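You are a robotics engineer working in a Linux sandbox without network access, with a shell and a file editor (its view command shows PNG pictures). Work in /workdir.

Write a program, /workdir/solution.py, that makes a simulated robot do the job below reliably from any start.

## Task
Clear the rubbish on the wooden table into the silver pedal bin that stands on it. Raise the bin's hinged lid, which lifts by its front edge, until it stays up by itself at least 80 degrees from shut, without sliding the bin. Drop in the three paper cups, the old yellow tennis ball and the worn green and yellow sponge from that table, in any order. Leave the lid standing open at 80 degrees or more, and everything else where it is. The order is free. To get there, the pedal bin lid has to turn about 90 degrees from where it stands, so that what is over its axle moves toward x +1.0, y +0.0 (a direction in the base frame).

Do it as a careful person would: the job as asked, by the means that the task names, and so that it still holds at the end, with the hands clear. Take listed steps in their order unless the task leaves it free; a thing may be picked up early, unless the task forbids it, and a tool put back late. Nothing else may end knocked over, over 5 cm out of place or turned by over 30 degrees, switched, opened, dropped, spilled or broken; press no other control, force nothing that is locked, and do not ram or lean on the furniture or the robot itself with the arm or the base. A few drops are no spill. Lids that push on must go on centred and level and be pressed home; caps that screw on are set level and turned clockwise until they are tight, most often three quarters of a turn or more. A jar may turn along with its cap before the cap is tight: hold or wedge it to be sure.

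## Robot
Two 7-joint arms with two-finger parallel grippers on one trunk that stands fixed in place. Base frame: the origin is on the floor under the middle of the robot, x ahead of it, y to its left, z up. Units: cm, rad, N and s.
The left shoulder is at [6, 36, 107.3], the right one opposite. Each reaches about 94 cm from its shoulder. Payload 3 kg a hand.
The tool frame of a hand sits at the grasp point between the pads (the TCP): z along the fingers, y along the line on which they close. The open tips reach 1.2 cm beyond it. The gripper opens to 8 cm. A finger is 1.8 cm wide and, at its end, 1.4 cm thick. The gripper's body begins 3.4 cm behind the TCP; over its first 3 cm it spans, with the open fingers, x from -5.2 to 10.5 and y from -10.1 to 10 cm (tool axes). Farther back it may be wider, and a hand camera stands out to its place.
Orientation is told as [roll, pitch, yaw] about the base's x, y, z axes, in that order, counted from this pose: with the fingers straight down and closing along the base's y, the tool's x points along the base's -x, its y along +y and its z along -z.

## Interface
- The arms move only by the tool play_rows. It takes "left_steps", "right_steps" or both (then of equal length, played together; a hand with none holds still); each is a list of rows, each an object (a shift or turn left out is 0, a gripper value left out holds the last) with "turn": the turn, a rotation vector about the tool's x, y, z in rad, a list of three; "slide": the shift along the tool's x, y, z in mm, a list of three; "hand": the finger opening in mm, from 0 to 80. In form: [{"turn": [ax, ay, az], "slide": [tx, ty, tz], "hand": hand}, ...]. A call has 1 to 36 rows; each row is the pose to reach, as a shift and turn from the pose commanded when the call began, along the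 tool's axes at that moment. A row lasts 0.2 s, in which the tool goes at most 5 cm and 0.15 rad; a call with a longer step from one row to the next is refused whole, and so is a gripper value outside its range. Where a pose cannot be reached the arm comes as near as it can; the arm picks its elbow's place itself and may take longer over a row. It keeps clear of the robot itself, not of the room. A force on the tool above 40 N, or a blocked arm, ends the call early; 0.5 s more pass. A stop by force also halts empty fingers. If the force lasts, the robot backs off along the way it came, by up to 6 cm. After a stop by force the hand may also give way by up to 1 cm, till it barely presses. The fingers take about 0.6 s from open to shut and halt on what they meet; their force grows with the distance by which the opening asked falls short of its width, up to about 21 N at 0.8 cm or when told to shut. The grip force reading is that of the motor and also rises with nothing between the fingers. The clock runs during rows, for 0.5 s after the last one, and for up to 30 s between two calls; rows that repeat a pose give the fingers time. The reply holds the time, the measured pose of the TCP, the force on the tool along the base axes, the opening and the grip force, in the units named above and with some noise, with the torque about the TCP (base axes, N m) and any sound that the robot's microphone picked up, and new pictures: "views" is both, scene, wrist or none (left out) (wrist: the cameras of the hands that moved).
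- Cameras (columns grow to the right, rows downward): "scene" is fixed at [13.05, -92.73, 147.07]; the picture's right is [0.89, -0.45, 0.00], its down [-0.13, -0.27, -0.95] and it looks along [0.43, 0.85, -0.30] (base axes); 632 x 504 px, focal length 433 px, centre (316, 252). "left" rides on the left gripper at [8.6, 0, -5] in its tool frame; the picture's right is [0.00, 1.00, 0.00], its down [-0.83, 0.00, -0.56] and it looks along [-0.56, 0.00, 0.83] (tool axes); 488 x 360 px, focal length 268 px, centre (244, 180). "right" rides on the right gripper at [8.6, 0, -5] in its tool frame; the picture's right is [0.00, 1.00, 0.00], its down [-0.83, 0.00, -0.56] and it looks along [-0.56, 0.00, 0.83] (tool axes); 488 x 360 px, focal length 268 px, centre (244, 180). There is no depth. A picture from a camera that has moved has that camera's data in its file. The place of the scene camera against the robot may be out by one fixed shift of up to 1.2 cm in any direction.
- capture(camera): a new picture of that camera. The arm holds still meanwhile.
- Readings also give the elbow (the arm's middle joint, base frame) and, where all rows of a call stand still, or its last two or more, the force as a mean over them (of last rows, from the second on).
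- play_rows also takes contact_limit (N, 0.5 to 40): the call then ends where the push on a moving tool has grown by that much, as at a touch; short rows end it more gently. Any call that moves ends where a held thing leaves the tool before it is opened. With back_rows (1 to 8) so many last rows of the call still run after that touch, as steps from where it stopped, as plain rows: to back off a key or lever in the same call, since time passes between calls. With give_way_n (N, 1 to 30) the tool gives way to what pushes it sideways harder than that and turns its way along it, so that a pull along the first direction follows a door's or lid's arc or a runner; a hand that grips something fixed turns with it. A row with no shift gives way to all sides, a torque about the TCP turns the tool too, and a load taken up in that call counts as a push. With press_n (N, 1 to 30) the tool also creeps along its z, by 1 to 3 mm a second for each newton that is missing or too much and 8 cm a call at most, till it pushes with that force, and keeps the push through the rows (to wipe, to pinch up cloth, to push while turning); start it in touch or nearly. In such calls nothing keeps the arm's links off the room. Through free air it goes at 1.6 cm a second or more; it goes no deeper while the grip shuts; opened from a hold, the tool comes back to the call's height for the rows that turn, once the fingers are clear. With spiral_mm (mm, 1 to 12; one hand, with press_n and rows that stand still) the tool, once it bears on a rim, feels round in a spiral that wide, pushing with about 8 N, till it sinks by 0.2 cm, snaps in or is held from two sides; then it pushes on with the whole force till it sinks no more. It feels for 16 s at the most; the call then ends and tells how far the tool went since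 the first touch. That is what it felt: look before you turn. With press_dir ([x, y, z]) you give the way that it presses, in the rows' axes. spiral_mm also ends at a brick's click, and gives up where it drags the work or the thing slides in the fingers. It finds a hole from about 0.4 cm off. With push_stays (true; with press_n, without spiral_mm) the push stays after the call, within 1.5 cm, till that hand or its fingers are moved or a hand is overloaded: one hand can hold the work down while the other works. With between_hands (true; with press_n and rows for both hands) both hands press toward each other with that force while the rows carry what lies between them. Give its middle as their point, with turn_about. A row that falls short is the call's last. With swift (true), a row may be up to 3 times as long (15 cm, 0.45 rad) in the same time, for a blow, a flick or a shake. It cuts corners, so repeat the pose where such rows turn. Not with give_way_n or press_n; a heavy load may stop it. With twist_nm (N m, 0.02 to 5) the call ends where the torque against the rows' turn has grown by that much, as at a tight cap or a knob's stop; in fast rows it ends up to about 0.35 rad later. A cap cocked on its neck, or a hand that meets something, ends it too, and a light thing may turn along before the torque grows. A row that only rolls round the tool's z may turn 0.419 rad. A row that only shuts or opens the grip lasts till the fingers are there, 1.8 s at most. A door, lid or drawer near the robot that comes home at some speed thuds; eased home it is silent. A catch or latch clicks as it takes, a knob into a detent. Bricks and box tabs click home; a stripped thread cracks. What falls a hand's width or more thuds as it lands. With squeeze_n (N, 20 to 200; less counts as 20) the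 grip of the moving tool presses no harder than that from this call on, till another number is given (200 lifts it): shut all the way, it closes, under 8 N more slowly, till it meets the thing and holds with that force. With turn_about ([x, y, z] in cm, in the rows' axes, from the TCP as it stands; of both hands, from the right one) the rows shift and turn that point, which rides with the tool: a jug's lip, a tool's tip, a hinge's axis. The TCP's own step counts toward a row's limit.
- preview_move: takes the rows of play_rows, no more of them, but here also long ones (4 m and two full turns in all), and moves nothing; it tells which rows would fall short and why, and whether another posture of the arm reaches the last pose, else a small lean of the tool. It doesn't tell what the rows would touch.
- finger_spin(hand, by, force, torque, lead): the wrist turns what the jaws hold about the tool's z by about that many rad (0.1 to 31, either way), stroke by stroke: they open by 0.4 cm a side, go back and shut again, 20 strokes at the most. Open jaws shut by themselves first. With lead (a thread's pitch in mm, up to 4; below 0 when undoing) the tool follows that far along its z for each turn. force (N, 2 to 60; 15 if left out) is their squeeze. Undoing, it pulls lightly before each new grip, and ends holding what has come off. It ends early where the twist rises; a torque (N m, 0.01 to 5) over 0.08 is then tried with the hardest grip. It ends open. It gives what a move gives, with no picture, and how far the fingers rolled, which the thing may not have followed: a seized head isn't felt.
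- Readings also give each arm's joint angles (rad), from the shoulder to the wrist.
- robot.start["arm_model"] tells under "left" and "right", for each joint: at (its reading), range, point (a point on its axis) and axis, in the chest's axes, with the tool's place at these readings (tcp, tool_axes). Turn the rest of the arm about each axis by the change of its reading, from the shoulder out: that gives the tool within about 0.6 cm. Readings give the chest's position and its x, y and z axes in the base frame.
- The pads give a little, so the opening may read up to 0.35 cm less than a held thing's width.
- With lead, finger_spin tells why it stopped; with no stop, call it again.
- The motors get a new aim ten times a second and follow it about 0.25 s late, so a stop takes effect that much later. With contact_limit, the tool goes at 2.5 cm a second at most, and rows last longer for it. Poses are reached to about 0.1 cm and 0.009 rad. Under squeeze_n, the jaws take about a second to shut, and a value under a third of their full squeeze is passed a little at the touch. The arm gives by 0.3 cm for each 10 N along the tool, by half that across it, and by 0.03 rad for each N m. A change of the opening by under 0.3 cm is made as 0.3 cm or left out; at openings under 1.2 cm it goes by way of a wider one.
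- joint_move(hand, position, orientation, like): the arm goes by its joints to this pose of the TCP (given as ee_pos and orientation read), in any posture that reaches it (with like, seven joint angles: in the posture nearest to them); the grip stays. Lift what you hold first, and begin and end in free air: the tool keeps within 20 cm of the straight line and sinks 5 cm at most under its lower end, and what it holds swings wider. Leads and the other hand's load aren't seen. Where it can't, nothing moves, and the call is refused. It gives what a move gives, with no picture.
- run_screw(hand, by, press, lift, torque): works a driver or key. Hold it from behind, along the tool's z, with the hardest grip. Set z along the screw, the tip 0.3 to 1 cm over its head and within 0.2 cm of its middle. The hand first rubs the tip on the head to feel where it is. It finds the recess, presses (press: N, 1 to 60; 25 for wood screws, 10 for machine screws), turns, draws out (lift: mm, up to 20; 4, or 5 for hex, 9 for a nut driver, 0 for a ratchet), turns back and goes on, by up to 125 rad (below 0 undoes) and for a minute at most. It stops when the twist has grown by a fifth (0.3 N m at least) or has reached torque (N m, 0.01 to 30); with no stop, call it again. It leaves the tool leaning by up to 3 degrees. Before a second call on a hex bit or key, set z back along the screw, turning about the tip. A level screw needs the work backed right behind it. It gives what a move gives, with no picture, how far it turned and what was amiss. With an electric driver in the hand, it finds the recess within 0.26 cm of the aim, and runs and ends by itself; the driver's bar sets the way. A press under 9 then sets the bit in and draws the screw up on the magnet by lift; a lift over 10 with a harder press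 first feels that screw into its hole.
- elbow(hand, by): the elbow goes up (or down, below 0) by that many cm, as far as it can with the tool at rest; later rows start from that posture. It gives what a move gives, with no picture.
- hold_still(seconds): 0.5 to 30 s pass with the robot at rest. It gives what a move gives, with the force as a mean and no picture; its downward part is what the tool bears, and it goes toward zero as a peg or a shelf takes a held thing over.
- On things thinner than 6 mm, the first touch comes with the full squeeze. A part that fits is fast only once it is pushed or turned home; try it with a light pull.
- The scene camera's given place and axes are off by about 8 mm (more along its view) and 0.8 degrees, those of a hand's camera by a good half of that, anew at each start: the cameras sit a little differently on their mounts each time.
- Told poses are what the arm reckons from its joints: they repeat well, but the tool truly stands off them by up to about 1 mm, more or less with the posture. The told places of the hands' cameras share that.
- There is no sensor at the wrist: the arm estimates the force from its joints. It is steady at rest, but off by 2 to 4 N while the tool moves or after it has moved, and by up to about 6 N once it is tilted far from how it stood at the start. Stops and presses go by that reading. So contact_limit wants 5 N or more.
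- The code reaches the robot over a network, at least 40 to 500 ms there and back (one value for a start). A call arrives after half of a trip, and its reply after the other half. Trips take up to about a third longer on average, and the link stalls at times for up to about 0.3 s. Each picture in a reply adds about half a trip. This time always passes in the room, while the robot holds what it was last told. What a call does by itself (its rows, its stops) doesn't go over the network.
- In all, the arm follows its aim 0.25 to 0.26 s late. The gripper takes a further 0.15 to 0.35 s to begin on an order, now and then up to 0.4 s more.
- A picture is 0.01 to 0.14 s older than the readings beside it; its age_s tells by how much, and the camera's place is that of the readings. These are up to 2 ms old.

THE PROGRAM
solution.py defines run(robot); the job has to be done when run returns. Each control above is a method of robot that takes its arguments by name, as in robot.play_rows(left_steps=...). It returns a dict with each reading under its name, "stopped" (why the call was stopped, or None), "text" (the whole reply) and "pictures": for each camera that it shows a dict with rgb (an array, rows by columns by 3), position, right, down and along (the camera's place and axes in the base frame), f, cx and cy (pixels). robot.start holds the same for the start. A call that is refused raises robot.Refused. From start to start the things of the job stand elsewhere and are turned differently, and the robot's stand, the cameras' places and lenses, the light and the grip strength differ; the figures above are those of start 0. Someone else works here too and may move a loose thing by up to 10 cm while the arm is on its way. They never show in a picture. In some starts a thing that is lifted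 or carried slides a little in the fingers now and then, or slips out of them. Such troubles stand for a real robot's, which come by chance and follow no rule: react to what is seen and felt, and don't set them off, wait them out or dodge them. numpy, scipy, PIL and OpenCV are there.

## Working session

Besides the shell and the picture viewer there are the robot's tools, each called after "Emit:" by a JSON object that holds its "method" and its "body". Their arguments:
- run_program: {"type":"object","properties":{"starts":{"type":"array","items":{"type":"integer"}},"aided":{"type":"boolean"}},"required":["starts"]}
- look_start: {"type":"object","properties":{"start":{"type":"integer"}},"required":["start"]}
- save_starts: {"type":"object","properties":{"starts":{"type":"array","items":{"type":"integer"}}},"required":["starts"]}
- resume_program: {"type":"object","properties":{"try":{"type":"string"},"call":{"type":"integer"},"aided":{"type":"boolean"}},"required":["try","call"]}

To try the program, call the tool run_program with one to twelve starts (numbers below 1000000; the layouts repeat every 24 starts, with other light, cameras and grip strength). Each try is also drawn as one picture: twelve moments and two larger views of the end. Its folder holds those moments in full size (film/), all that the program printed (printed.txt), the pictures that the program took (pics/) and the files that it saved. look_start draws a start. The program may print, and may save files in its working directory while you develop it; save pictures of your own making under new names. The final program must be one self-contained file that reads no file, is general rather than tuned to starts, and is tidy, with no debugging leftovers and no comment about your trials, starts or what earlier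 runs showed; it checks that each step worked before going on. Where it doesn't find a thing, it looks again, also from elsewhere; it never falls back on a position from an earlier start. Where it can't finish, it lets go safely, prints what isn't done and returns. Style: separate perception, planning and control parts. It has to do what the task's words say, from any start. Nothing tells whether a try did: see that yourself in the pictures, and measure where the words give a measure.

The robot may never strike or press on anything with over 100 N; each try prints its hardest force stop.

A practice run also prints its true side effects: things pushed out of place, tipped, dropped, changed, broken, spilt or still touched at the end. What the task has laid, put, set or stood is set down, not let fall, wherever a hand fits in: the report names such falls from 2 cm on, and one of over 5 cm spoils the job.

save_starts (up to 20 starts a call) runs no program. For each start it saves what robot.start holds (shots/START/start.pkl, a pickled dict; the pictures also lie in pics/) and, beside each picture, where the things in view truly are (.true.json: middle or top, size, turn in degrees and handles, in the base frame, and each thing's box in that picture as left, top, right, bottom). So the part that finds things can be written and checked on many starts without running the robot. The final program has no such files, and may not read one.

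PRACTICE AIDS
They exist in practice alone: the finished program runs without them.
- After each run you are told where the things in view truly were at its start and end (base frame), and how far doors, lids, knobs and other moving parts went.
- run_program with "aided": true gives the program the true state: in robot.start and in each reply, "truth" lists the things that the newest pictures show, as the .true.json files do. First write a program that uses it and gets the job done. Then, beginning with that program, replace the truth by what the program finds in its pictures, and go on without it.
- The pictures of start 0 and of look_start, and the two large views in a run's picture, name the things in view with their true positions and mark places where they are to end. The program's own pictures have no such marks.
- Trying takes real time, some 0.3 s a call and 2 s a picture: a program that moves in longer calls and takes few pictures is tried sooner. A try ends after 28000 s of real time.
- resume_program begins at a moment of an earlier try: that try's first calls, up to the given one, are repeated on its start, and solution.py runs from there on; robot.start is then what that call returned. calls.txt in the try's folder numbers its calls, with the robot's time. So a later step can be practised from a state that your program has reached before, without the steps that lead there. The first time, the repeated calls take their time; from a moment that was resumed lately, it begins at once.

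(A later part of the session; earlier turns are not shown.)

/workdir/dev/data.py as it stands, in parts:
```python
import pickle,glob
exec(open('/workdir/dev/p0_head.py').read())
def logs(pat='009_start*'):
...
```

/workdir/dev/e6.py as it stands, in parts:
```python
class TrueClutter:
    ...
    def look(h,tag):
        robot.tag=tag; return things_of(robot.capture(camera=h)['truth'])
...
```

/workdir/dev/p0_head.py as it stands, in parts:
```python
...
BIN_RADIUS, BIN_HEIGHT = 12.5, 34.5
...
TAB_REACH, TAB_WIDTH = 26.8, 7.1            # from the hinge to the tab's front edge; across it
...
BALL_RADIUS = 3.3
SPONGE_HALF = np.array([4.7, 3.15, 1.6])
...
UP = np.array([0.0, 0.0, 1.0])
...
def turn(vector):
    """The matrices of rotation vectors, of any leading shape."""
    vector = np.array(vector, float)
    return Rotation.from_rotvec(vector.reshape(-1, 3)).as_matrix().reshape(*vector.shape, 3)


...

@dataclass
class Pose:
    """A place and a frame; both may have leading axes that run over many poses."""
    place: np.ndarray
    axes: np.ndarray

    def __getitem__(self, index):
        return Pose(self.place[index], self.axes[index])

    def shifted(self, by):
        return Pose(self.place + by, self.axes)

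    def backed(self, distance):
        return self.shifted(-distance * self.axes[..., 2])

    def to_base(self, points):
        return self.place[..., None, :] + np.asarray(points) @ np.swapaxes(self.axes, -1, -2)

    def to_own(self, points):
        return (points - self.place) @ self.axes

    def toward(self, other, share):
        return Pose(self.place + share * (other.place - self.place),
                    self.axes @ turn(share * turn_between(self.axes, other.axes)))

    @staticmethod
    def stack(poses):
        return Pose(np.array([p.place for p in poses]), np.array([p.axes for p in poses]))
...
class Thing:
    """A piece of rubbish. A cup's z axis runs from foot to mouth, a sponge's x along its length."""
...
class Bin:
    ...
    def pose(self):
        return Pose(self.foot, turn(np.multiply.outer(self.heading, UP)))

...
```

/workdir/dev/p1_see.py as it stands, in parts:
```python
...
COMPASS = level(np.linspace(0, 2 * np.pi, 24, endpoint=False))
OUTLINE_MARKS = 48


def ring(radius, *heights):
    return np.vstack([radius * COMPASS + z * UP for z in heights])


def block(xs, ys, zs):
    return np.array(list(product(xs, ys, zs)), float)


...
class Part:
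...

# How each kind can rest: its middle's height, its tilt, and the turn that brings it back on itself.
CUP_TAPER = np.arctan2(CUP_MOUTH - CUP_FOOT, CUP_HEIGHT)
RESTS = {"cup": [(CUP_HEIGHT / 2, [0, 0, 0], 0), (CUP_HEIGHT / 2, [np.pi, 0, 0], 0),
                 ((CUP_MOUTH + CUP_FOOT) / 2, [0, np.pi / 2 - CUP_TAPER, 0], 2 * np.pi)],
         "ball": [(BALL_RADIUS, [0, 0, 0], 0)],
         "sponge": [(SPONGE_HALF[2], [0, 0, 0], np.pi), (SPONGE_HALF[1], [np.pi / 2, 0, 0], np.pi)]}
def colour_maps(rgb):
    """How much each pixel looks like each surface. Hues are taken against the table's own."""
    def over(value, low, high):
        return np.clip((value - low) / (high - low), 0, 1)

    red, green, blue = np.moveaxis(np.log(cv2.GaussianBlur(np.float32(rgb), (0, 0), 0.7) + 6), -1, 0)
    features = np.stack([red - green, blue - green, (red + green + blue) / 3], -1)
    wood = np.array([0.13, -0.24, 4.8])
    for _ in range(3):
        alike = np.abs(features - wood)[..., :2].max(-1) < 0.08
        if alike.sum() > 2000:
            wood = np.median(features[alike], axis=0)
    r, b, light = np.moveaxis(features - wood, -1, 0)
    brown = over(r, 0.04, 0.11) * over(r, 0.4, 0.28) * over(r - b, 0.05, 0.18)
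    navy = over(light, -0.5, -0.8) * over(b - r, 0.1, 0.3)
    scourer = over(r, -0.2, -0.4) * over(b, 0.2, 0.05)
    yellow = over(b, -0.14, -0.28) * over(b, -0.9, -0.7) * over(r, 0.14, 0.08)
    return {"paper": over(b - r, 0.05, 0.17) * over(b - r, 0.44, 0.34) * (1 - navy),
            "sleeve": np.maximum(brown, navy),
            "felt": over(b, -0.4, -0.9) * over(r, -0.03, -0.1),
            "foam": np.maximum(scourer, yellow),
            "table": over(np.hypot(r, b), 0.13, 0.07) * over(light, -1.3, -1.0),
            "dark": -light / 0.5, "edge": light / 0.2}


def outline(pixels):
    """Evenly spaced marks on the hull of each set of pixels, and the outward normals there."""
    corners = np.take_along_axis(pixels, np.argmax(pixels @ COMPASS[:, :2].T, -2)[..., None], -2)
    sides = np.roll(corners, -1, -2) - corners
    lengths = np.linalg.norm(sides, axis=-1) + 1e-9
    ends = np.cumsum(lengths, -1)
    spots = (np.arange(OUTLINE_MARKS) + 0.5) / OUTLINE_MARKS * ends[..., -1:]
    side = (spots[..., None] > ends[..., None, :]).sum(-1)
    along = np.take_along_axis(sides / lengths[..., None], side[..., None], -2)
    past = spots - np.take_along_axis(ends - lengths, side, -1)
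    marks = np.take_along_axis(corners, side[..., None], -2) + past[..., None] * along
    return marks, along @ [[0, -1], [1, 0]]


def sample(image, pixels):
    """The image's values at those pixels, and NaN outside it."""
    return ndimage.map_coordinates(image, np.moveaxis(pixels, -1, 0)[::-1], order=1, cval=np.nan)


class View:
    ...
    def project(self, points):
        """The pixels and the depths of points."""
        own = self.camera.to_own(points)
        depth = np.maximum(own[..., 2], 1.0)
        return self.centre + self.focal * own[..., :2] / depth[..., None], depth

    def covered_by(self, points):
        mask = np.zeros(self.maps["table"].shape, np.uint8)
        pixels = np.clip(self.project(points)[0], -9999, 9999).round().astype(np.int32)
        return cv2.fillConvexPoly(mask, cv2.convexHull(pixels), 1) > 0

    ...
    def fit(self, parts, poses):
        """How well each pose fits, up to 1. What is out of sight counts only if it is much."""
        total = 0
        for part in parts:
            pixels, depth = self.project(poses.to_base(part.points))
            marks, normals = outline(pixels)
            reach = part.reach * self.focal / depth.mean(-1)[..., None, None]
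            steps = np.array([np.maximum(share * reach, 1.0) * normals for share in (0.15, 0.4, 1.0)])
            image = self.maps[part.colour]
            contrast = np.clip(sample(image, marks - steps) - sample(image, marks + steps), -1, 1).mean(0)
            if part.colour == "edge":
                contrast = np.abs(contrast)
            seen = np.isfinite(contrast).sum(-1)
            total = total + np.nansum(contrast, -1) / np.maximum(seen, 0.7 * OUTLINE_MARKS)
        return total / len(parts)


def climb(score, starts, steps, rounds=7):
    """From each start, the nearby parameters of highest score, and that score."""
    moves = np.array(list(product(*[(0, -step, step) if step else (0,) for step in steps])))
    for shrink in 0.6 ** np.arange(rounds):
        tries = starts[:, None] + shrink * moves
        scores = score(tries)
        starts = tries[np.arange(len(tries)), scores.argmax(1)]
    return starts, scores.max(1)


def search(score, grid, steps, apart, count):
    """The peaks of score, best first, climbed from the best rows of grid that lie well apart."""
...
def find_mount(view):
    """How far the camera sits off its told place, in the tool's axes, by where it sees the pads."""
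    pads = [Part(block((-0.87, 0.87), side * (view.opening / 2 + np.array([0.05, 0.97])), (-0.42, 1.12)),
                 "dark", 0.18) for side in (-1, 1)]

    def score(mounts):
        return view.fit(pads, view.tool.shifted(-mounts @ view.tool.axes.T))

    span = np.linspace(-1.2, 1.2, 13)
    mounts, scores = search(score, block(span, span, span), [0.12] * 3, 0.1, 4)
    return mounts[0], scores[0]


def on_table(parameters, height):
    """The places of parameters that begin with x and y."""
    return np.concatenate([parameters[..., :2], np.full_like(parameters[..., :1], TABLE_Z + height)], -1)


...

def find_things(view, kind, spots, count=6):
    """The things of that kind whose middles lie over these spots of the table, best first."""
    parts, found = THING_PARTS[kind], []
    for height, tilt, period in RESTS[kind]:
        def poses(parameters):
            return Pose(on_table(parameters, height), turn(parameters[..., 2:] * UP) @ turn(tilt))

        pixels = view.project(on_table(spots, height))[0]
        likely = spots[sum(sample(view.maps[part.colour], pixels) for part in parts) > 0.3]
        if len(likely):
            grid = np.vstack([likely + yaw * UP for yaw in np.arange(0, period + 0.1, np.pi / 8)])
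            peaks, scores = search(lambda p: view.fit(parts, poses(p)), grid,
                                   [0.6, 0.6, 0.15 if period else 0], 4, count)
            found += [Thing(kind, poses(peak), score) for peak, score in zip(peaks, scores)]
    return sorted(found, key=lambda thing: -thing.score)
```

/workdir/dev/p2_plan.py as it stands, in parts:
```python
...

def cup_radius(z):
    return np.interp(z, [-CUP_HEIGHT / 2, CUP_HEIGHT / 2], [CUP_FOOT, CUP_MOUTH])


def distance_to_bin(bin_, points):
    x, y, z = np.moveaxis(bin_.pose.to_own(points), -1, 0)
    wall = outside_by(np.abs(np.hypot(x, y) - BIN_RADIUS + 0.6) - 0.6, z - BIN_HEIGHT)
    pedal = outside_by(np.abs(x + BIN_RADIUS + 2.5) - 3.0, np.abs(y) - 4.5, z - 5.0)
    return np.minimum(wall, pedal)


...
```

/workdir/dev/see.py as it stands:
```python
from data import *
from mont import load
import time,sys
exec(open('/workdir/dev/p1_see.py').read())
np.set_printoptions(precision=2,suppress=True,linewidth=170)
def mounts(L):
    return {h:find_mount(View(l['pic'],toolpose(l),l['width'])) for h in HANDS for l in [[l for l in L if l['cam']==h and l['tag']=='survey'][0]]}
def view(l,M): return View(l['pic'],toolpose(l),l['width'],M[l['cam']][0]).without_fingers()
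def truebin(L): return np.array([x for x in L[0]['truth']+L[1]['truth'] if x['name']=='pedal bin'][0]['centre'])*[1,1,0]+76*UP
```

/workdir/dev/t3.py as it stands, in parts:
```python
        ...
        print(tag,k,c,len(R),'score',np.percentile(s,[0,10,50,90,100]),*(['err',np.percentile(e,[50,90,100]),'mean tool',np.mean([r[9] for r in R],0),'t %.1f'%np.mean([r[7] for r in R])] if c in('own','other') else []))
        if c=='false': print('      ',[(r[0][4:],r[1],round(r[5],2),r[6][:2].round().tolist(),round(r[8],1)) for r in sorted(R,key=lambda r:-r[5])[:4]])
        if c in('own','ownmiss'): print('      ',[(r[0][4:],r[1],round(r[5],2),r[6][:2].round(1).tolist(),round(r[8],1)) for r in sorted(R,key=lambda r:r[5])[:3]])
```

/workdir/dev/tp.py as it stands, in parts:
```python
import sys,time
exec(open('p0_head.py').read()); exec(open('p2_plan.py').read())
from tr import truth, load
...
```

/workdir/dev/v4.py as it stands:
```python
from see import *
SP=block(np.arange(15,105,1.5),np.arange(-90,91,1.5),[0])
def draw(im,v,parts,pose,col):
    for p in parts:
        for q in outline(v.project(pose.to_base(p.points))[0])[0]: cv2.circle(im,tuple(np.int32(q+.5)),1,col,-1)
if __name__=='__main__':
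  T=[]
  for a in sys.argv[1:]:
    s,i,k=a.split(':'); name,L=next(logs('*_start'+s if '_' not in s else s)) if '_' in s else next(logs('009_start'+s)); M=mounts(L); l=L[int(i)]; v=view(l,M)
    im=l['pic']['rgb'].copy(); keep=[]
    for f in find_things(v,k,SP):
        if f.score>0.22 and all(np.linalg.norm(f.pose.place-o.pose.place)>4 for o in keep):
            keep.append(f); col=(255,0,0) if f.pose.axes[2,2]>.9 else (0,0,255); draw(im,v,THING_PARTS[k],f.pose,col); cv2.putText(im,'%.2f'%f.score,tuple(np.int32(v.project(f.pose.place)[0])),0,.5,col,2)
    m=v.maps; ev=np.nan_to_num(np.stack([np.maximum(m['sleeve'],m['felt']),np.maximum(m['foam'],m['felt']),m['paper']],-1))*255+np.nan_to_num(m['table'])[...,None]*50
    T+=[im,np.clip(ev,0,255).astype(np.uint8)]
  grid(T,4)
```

View /workdir/dev/s.png

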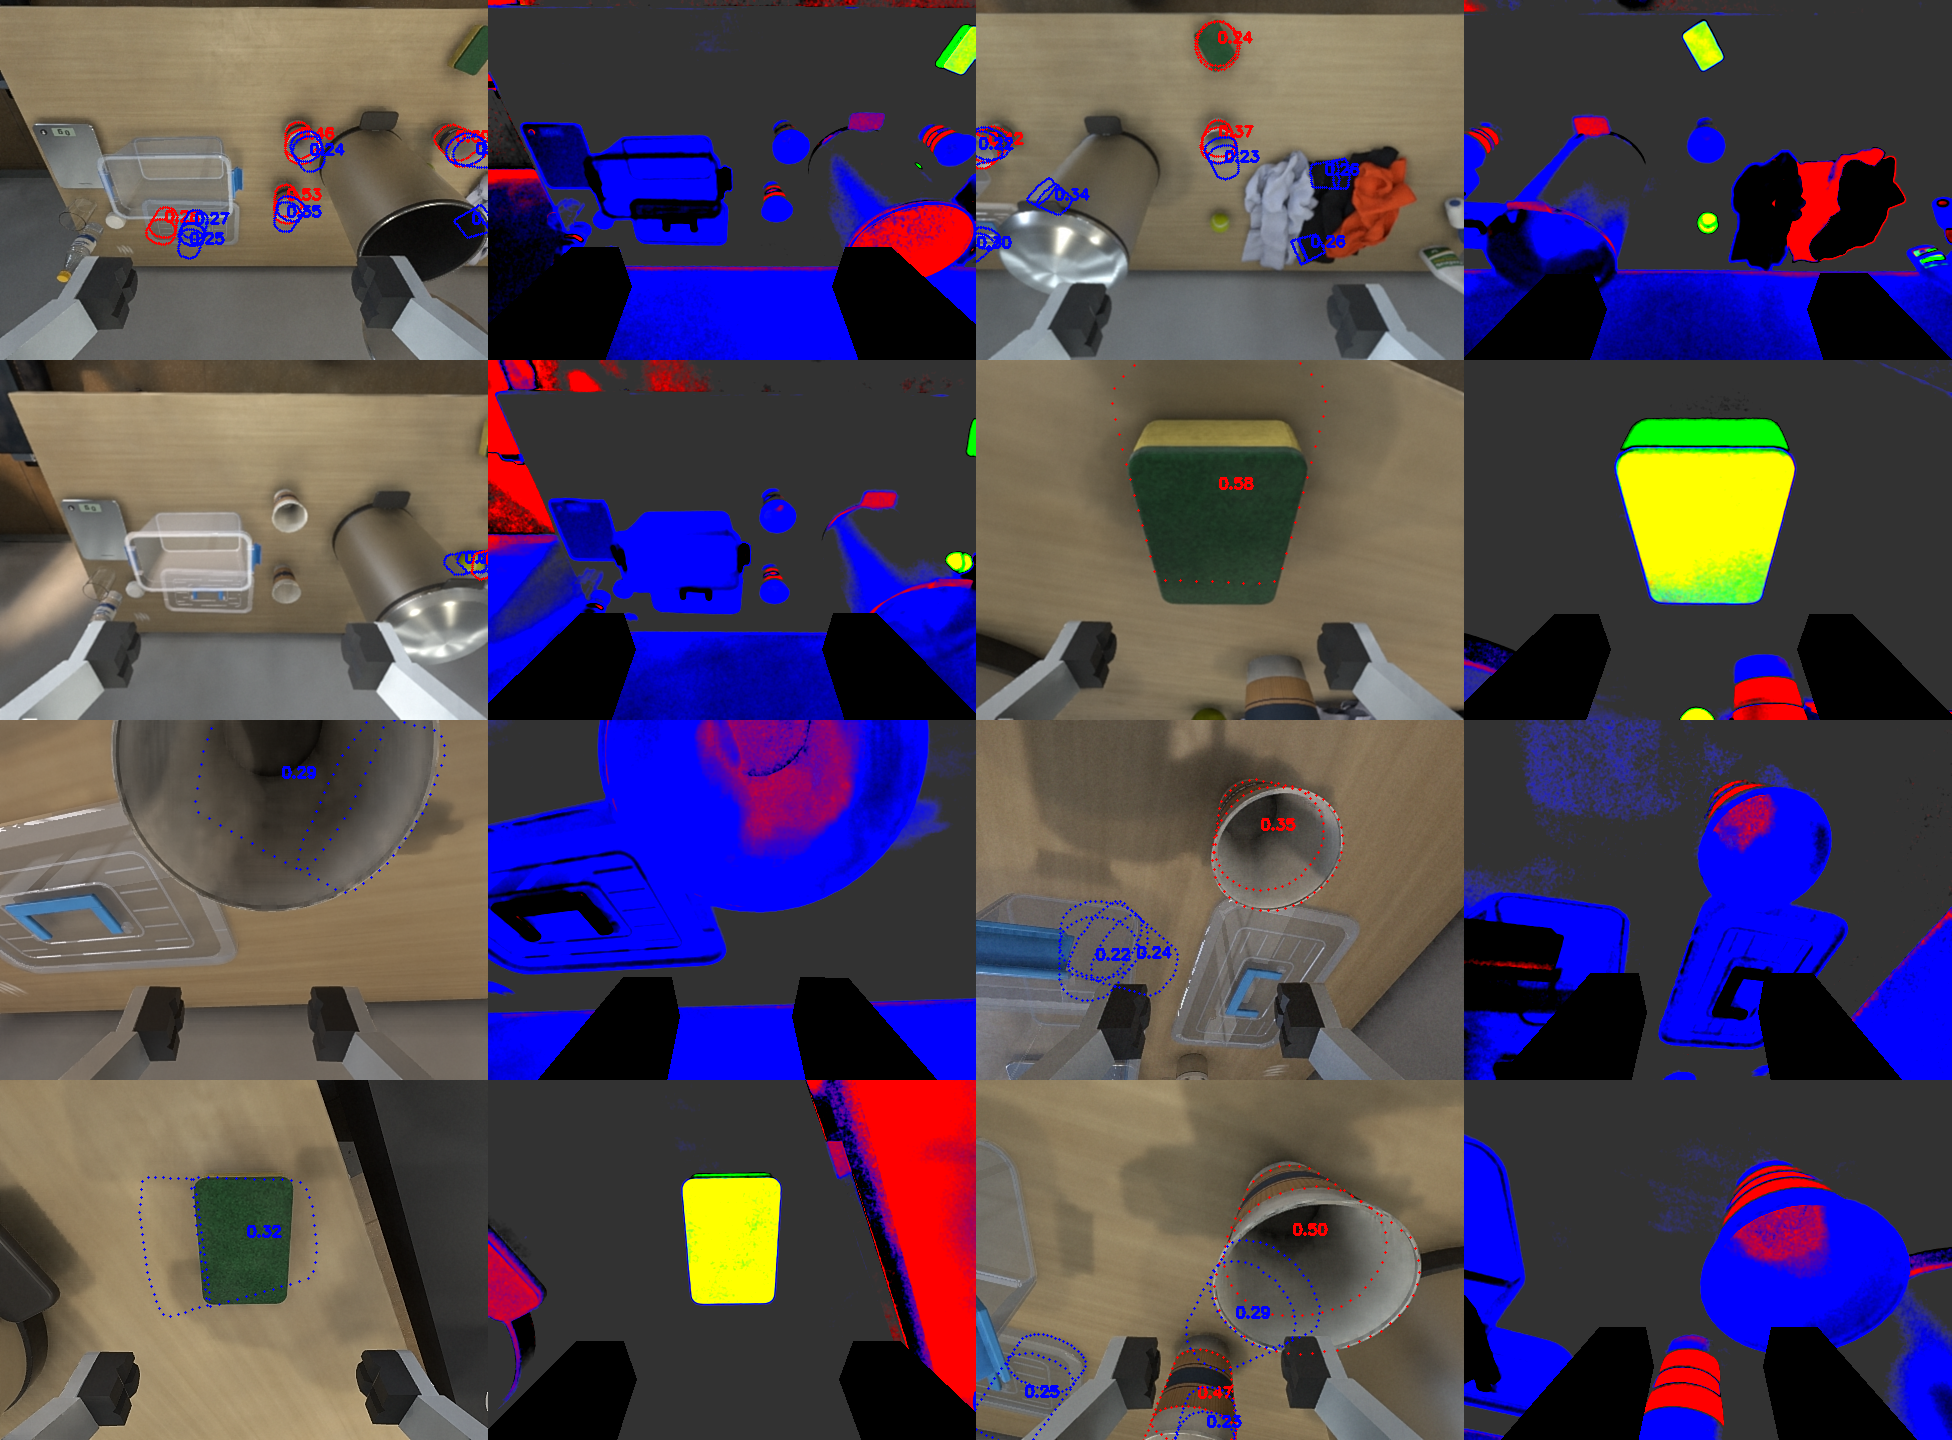

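```bash
cd /workdir/dev; python3 - <<'E'
s=open('p2_plan.py').read()
a=s.index("def cup_radius(z):"); b=s.index("def distance_to_bin")
cr=s[a:b]; s=s[:a]+s[b:]
open('p2_plan.py','w').write(s)
s=open('p0_head.py').read()
s=s.replace("@dataclass\nclass Pose:",cr+"@dataclass\nclass Pose:")
open('p0_head.py','w').write(s)

s=open('p1_see.py').read()
a=s.index("@dataclass\nclass Part"); b=s.index("# How each kind can rest")
s=s[:a]+'''@dataclass
class Part:
    """The hull of some points, its colour, and how far to either side of its outline to look."""
    points: np.ndarray
    colour: str
    reach: float = 2.0


def cup_part(low, high, colour):
    return Part(np.vstack([ring(cup_radius(z), z) for z in (low, high)]), colour)


BALL = Part(BALL_RADIUS * np.vstack([ring(np.cos(a), np.sin(a)) for a in np.linspace(-1.4, 1.4, 9)]), "felt")
SPONGE = Part(np.vstack([corner * (SPONGE_HALF - [0.8, 0.8, 0]) + 0.8 * COMPASS[::3]
                         for corner in block((-1, 1), (-1, 1), (-1, 1))]), "foam")
OUTLINES = {"cup": [cup_part(-5.6, 5.6, "cup"), cup_part(3.0, 5.6, "paper")],
            "ball": [BALL], "sponge": [SPONGE]}
PATTERNS = {"cup": [cup_part(-5.6, -3.6, "paper"), cup_part(-3.6, -1.4, "brown"), cup_part(-1.4, 0.6, "navy"),
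                    cup_part(0.6, 3.0, "brown"), cup_part(3.0, 5.6, "paper")],
            "ball": [BALL], "sponge": [SPONGE]}
BIN_PARTS = [Part(ring(12.65, 0.1, 1.2), "dark", 0.9),
             Part(ring(12.1, BIN_HEIGHT - 1.25, BIN_HEIGHT - 0.5), "dark", 0.9),
             Part(block((-17.4, -12.2), (-4.5, 4.5), (3.0, 4.0)), "dark", 1.3)]
LID_PARTS = [Part(block((-TAB_REACH, -24.8), (-TAB_WIDTH / 2, TAB_WIDTH / 2), (0, 0.55)), "dark", 0.9),
             Part(ring(BIN_RADIUS, 0.0, 0.3) - [12.2, 0, 0], "edge", 0.5)]

'''+s[b:]
a=s.index("    brown = over("); b=s.index("def outline(")
s=s[:a]+'''    paper = over(b - r, 0.05, 0.17) * over(b - r, 0.44, 0.34)
    brown = over(r, 0.03, 0.1) * over(r, 0.4, 0.28) * over(r - b, 0.03, 0.15)
    navy = over(light, -0.45, -0.75) * over(r, -0.5, -0.35)
    scourer = over(r, -0.2, -0.4) * over(b, 0.2, 0.05)
    yellow = over(b, -0.14, -0.28) * over(b, -0.9, -0.7) * over(r, 0.14, 0.08)
    return {"paper": paper, "brown": brown, "navy": navy,
            "cup": np.maximum.reduce([paper, brown, navy * over(np.hypot(r, b), 0.05, 0.1)]),
            "felt": over(b, -0.4, -0.9) * over(r, -0.03, -0.1),
            "foam": np.maximum(scourer, yellow),
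            "table": over(np.hypot(r, b), 0.13, 0.07) * over(light, -1.3, -1.0),
            "dark": -light / 0.5, "edge": light / 0.2}


'''+s[b:]
s=s.replace("for share in (0.15, 0.4, 1.0)","for share in (0.08, 0.2, 0.5, 1.0)").replace('"dark", 0.18)','"dark", 0.25)')
s=s.replace('''        return total / len(parts)
''','''        return total / len(parts)

    def agreement(self, parts, pose):
        """The pixels that the parts cover at that pose, and the share of them that look as expected."""
        painted = np.full(self.maps["table"].shape, -1.0)
        placed = [(pose.to_base(part.points), part.colour) for part in parts]
        for points, colour in sorted(placed, key=lambda p: -np.linalg.norm(p[0].mean(0) - self.camera.place)):
            painted = np.where(self.covered_by(points), self.maps[colour], painted)
        covered = painted >= 0
        return covered, painted[covered].sum() / max(covered.sum(), 1)
''')
s=s.replace("rounds=7):","rounds=9):").replace("0.6 ** np.arange","0.67 ** np.arange")
a=s.index("def find_things")
s=s[:a]+'''def find_things(view, kind, spots):
    """The things of that kind whose middles lie over these spots of the table, best first."""
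    parts, candidates = OUTLINES[kind], []
    for height, tilt, period in RESTS[kind]:
        def poses(parameters):
            return Pose(on_table(parameters, height), turn(parameters[..., 2:] * UP) @ turn(tilt))

        likely = spots[sample(view.maps[parts[0].colour], view.project(on_table(spots, height))[0]) > 0.3]
        if len(likely):
            grid = np.vstack([likely + yaw * UP for yaw in np.arange(0, period + 0.1, np.pi / 8)])
            steps = [0.6, 0.6, 0.15 if period else 0]
            for peak, fit in zip(*search(lambda p: view.fit(parts, poses(p)), grid, steps, 4, 8)):
                covered, share = view.agreement(PATTERNS[kind], poses(peak))
                candidates.append((Thing(kind, poses(peak), fit * share), covered))
    found, taken = [], False
    for thing, covered in sorted(candidates, key=lambda candidate: -candidate[0].score):
        if thing.score > FOUND and (covered & taken).sum() < 0.4 * covered.sum():
            found.append(thing)
            taken = taken | covered
    return found
'''
s=s.replace("OUTLINE_MARKS = 48\n","OUTLINE_MARKS = 48\nFOUND = 0.1\n")
open('p1_see.py','w').write(s)
s=open('v4.py').read().replace("THING_PARTS","OUTLINES").replace("m['sleeve']","m['brown']").replace("f.score>0.22","f.score>0.15")
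open('v4.py','w').write(s)
E
sed -i 's/round(r\[5\],2)/round(float(r[5]),2)/g; s/round(r\[8\],1)/round(float(r[8]),1)/g' t3.py
python3 t3.py '009_*' survey,look,near
```

```text
survey cup own 103 score [0.62 0.64 0.69 0.75 0.77] err [0.5  0.83 0.99] mean tool [ 0.04 -0.07 -0.  ] t 1.8
       [('start2', 18, 0.62, [-0.1, -0.5], 1.0), ('start9', 18, 0.63, [-0.4, 0.3], 1.0), ('start9', 9, 0.63, [-0.5, 0.4], 1.0)]
survey cup other 36 score [0.15 0.23 0.61 0.73 0.76] err [0.66 1.55 2.88] mean tool [-0.02 -0.17 -0.  ] t 1.8
survey cup othermiss 62 score [0. 0. 0. 0. 0.]
survey cup false 716 score [0.1  0.13 0.2  0.32 0.41]
       [('start9', 2, 0.41, [31.0, -57.0], 0.1), ('start9', 26, 0.39, [30.0, -58.0], 0.1), ('start9', 44, 0.39, [31.0, -58.0], 0.1), ('start9', 35, 0.38, [31.0, -57.0], 0.1)]
survey ball own 42 score [0.34 0.38 0.59 0.68 0.7 ] err [0.43 1.08 1.24] mean tool [ 0.21  0.12 -0.  ] t 0.0
       [('start8', 17, 0.34, [-1.2, -0.1], 1.0), ('start8', 26, 0.34, [-1.2, -0.1], 1.0), ('start8', 8, 0.34, [-1.2, -0.1], 1.0)]
survey ball other 10 score [0.37 0.37 0.53 0.71 0.71] err [1.07 1.54 1.63] mean tool [ 0.82  0.51 -0.  ] t 0.0
survey ball othermiss 32 score [0. 0. 0. 0. 0.]
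survey sponge own 16 score [0.6  0.61 0.74 0.83 0.85] err [0.39 0.9  1.02] mean tool [ 0.22  0.09 -0.  ] t 0.1
       [('start5', 3, 0.6, [-0.3, -0.8], 1.0), ('start8', 8, 0.61, [-1.0, 0.2], 1.0), ('start5', 9, 0.61, [-0.2, -0.8], 1.0)]
survey sponge other 13 score [0.16 0.76 0.8  0.83 0.85] err [0.71 2.56 2.6 ] mean tool [ 0.29 -0.61 -0.36] t 0.1
survey sponge othermiss 3 score [0. 0. 0. 0. 0.]
survey sponge false 11 score [0.11 0.12 0.13 0.15 0.24]
       [('start10', 53, 0.24, [27.0, -21.0], 1.0), ('start4', 2, 0.15, [23.0, 31.0], 1.0), ('start4', 35, 0.13, [23.0, 31.0], 1.0), ('start4', 44, 0.13, [23.0, 31.0], 1.0)]
look cup own 25 score [0.55 0.67 0.79 0.87 0.92] err [0.15 0.31 0.49] mean tool [ 0.09  0.07 -0.01] t 0.4
       [('start4', 29, 0.55, [0.0, -0.3], 1.0), ('start5', 38, 0.63, [-0.1, 0.2], 1.0), ('start9', 20, 0.65, [0.4, -0.0], 1.0)]
look cup other 4 score [0.11 0.11 0.22 0.64 0.78] err [0.98 3.35 4.34] mean tool [ 1.45 -0.21 -0.19] t 0.3
look cup othermiss 46 score [0. 0. 0. 0. 0.]
look cup false 44 score [0.1  0.11 0.16 0.28 0.33]
       [('start7', 47, 0.33, [22.0, -40.0], 0.1), ('start8', 47, 0.32, [16.0, -43.0], 0.1), ('start7', 29, 0.32, [10.0, -38.0], 1.0), ('start3', 47, 0.31, [28.0, -43.0], 0.1)]
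look ball own 8 score [0.77 0.8  0.84 0.88 0.89] err [0.2  0.35 0.39] mean tool [0.17 0.03 0.  ] t 0.0
       [('start8', 38, 0.77, [0.1, 0.3], 1.0), ('start4', 47, 0.82, [0.1, -0.1], 1.0), ('start10', 38, 0.82, [-0.1, 0.1], 1.0)]
look ball other 4 score [0.16 0.18 0.29 0.39 0.39] err [2.13 2.61 2.74] mean tool [ 1.66 -0.45  0.04] t 0.0
look ball othermiss 22 score [0. 0. 0. 0. 0.]
look sponge own 8 score [0.64 0.83 0.95 0.96 0.97] err [0.32 0.51 0.71] mean tool [0.11 0.06 0.  ] t 0.1
       [('start9', 11, 0.64, [0.7, 0.3], 1.0), ('start3', 11, 0.91, [-0.3, -0.2], 1.0), ('start7', 11, 0.94, [-0.4, 0.2], 1.0)]
near cup own 25 score [0.43 0.46 0.76 0.85 0.91] err [0.14 0.39 1.72] mean tool [0.01 0.12 0.  ] t 0.5
       [('start9', 21, 0.43, [0.5, -0.1], 1.0), ('start4', 30, 0.44, [0.3, -0.3], 1.0), ('start3', 48, 0.44, [1.6, 0.5], 1.0)]
near cup other 1 score [0.23 0.23 0.23 0.23 0.23] err [0.6 0.6 0.6] mean tool [ 0.58 -0.17  0.02] t 0.3
near cup othermiss 49 score [0. 0. 0. 0. 0.]
near cup false 22 score [0.1  0.12 0.17 0.24 0.31]
       [('start10', 48, 0.31, [18.0, -43.0], 0.1), ('start10', 48, 0.26, [28.0, -43.0], 0.1), ('start5', 12, 0.24, [-40.0, -13.0], 0.1), ('start4', 30, 0.23, [-30.0, -43.0], 0.1)]
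near ball own 8 score [0.81 0.81 0.85 0.92 0.93] err [0.22 0.33 0.35] mean tool [ 0.18  0.06 -0.  ] t 0.0
       [('start8', 39, 0.81, [0.2, 0.3], 1.0), ('start4', 48, 0.81, [-0.1, -0.1], 1.0), ('start10', 39, 0.82, [-0.0, 0.2], 1.0)]
near ball other 2 score [0.18 0.25 0.52 0.79 0.85] err [2.48 4.21 4.64] mean tool [ 2.34  0.15 -0.8 ] t 0.0
near ball othermiss 24 score [0. 0. 0. 0. 0.]
near sponge own 8 score [0.87 0.88 0.94 0.97 0.98] err [0.28 0.35 0.35] mean tool [ 0.22  0.05 -0.02] t 0.1
       [('start7', 12, 0.87, [-0.3, 0.2], 1.0), ('start8', 12, 0.89, [0.3, -0.2], 1.0), ('start9', 12, 0.9, [-0.3, -0.0], 1.0)]
```

```bash
cd /workdir/dev; python3 v4.py 9:21:cup 4:30:cup 9:11:sponge 9:2:cup 8:17:ball 7:47:cup 7:29:cup 10:53:sponge
```

```text
(no output)
```

View /workdir/dev/s.png

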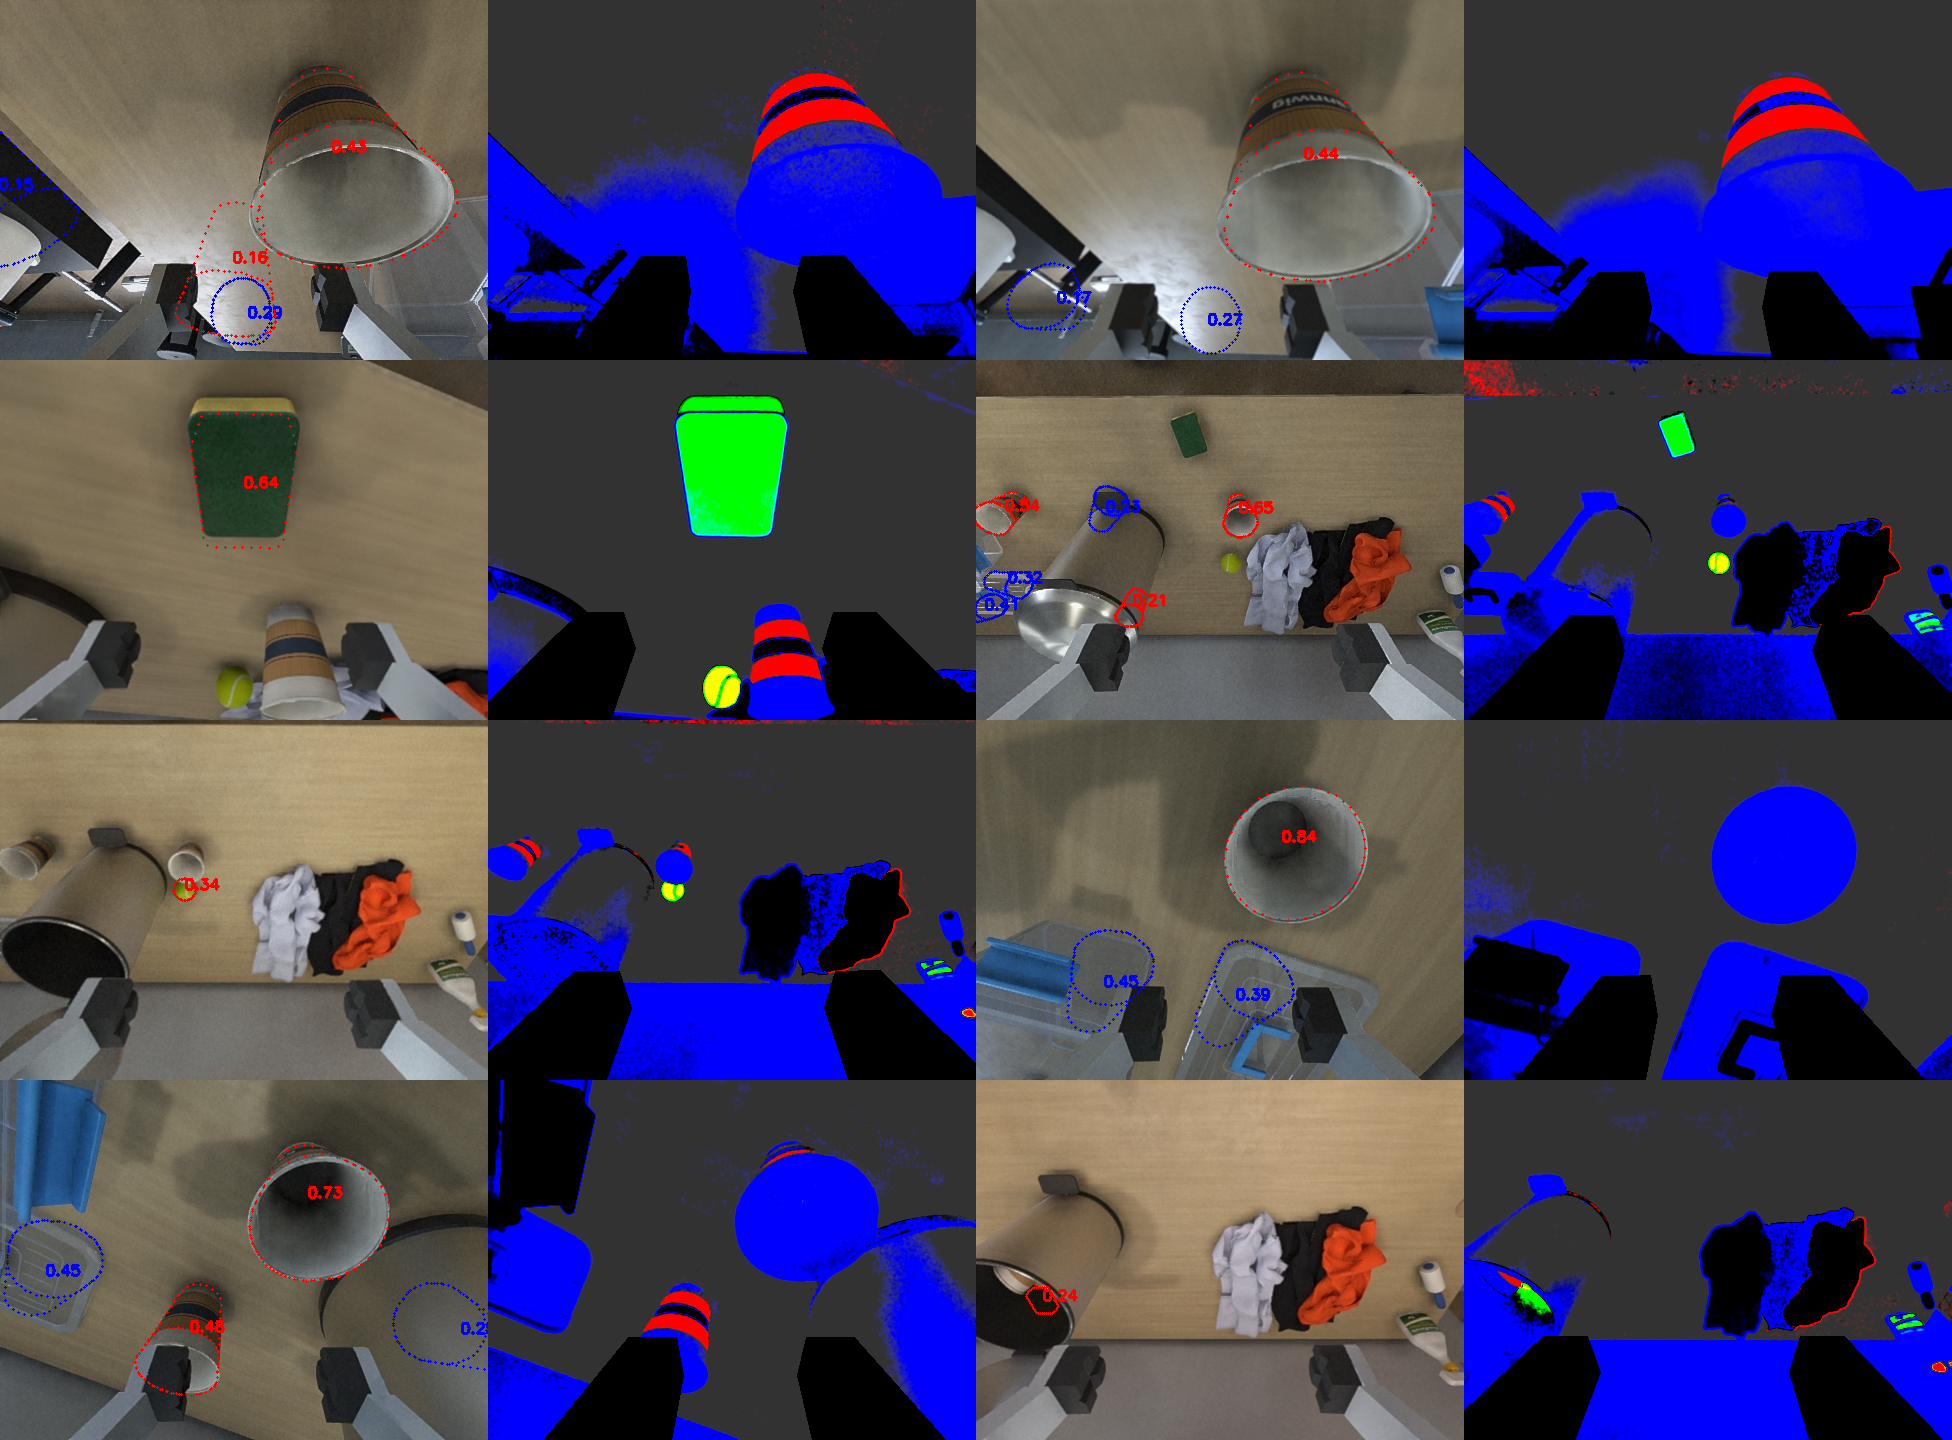

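```bash
cd /workdir/dev; python3 - <<'E'
s=open('p1_see.py').read()
a=s.index("    def agreement("); b=s.index("def climb(")
s=s[:a]+'''    def agreement(self, parts, pose):
        """The pixels that the parts cover at that pose, and how well the worst colour agrees there.

        A colour that is due on few pixels only gets the benefit of the doubt.
        """
        painted = np.full(self.maps["table"].shape, "", object)
        for part in sorted(parts, key=lambda part: -np.linalg.norm(
                pose.to_base(part.points).mean(0) - self.camera.place)):
            painted[self.covered_by(pose.to_base(part.points))] = part.colour
        found = [self.maps[colour][painted == colour] for colour in {part.colour for part in parts}]
        return painted != "", min((np.nansum(f) + 80) / (np.isfinite(f).sum() + 80) for f in found)


'''+s[b:]
a=s.index("    scourer = "); b=s.index('    return {"paper"')
s=s[:a]+s[b:]
s=s.replace('"foam": np.maximum(scourer, yellow),','"foam": over(r + b, -0.14, -0.3) * over(r, 0.14, 0.08) * over(np.abs(b + 0.3), 0.55, 0.4),')
open('p1_see.py','w').write(s)
E
python3 t3.py '009_*' survey,look,near
```

```text
survey cup own 103 score [0.27 0.32 0.58 0.68 0.71] err [0.5  0.83 0.99] mean tool [ 0.04 -0.07 -0.  ] t 2.2
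       [('start4', 3, 0.27, [0.4, -0.1], 1.0), ('start4', 9, 0.29, [0.4, -0.1], 1.0), ('start4', 27, 0.29, [0.4, -0.1], 1.0)]
survey cup other 35 score [0.15 0.18 0.54 0.68 0.72] err [0.65 1.54 1.61] mean tool [-0.09 -0.14 -0.  ] t 2.2
survey cup othermiss 63 score [0. 0. 0. 0. 0.]
survey cup false 349 score [0.1  0.11 0.14 0.18 0.4 ]
       [('start9', 2, 0.4, [31.0, -57.0], 0.1), ('start4', 8, 0.4, [30.0, -58.0], 0.1), ('start9', 44, 0.4, [31.0, -58.0], 0.1), ('start9', 53, 0.39, [31.0, -57.0], 0.1)]
survey ball own 42 score [0.38 0.43 0.63 0.71 0.73] err [0.43 1.08 1.24] mean tool [ 0.21  0.12 -0.  ] t 0.0
       [('start8', 17, 0.38, [-1.2, -0.1], 1.0), ('start8', 26, 0.39, [-1.2, -0.1], 1.0), ('start8', 8, 0.39, [-1.2, -0.1], 1.0)]
survey ball other 10 score [0.4  0.41 0.56 0.73 0.73] err [1.07 1.54 1.63] mean tool [ 0.82  0.51 -0.  ] t 0.0
survey ball othermiss 32 score [0. 0. 0. 0. 0.]
survey sponge own 16 score [0.84 0.85 0.89 0.92 0.94] err [0.34 0.76 0.87] mean tool [ 0.17  0.   -0.  ] t 0.2
       [('start8', 8, 0.84, [-0.9, 0.0], 1.0), ('start8', 2, 0.85, [-0.8, -0.0], 1.0), ('start5', 3, 0.85, [-0.1, -0.6], 1.0)]
survey sponge other 14 score [0.12 0.35 0.88 0.91 0.91] err [0.79 2.57 2.93] mean tool [ 0.17 -0.66 -0.44] t 0.2
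survey sponge othermiss 2 score [0. 0. 0. 0. 0.]
survey sponge false 39 score [0.1  0.1  0.13 0.36 0.46]
       [('start10', 53, 0.46, [29.0, -21.0], 1.0), ('start4', 53, 0.45, [31.0, -14.0], 1.0), ('start10', 44, 0.37, [16.0, -33.0], 0.0), ('start10', 44, 0.36, [24.0, -23.0], 1.0)]
look cup own 25 score [0.2  0.28 0.61 0.8  0.84] err [0.15 0.31 0.49] mean tool [ 0.09  0.07 -0.01] t 0.6
       [('start5', 20, 0.2, [0.0, -0.1], 1.0), ('start4', 20, 0.27, [0.1, 0.1], 1.0), ('start9', 47, 0.28, [-0.2, -0.0], 1.0)]
look cup other 2 score [0.31 0.36 0.53 0.71 0.75] err [0.58 0.87 0.94] mean tool [ 0.47  0.09 -0.01] t 0.6
look cup othermiss 48 score [0. 0. 0. 0. 0.]
look cup false 1 score [0.17 0.17 0.17 0.17 0.17]
       [('start4', 11, 0.17, [-48.0, 38.0], 0.1)]
look ball own 8 score [0.77 0.81 0.84 0.88 0.89] err [0.2  0.35 0.39] mean tool [0.17 0.03 0.  ] t 0.0
       [('start8', 38, 0.77, [0.1, 0.3], 1.0), ('start4', 47, 0.82, [0.1, -0.1], 1.0), ('start10', 38, 0.82, [-0.1, 0.1], 1.0)]
look ball other 4 score [0.17 0.18 0.3  0.39 0.4 ] err [2.13 2.61 2.74] mean tool [ 1.66 -0.45  0.04] t 0.0
look ball othermiss 22 score [0. 0. 0. 0. 0.]
look sponge own 8 score [0.85 0.93 0.97 0.98 0.99] err [0.26 0.51 0.78] mean tool [ 0.26  0.05 -0.03] t 0.1
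       [('start9', 11, 0.85, [-0.8, -0.2], 1.0), ('start10', 11, 0.96, [0.0, -0.1], 1.0), ('start8', 11, 0.96, [0.3, -0.2], 1.0)]
near cup own 25 score [0.21 0.41 0.55 0.68 0.84] err [0.14 0.39 1.72] mean tool [0.01 0.12 0.  ] t 0.7
       [('start4', 21, 0.21, [0.0, 0.1], 1.0), ('start4', 30, 0.34, [0.3, -0.3], 1.0), ('start9', 21, 0.41, [0.5, -0.1], 1.0)]
near cup other 1 score [0.23 0.23 0.23 0.23 0.23] err [0.6 0.6 0.6] mean tool [ 0.58 -0.17  0.02] t 0.5
near cup othermiss 49 score [0. 0. 0. 0. 0.]
near cup false 4 score [0.11 0.12 0.17 0.23 0.24]
       [('start5', 12, 0.24, [-40.0, -13.0], 0.1), ('start8', 12, 0.21, [-45.0, 17.0], 0.1), ('start8', 39, 0.12, [-12.0, 11.0], 0.1), ('start4', 30, 0.11, [-30.0, -43.0], 0.1)]
near ball own 8 score [0.81 0.81 0.85 0.92 0.93] err [0.22 0.33 0.35] mean tool [ 0.18  0.06 -0.  ] t 0.0
       [('start8', 39, 0.81, [0.2, 0.3], 1.0), ('start4', 48, 0.81, [-0.1, -0.1], 1.0), ('start10', 39, 0.82, [-0.0, 0.2], 1.0)]
near ball other 2 score [0.19 0.25 0.52 0.79 0.85] err [2.48 4.21 4.64] mean tool [ 2.34  0.15 -0.8 ] t 0.0
near ball othermiss 24 score [0. 0. 0. 0. 0.]
near sponge own 8 score [0.94 0.94 0.96 0.98 0.99] err [0.25 0.35 0.35] mean tool [ 0.2   0.05 -0.02] t 0.2
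       [('start8', 12, 0.94, [0.3, -0.2], 1.0), ('start7', 12, 0.95, [-0.2, 0.2], 1.0), ('start9', 12, 0.95, [-0.4, -0.0], 1.0)]
```

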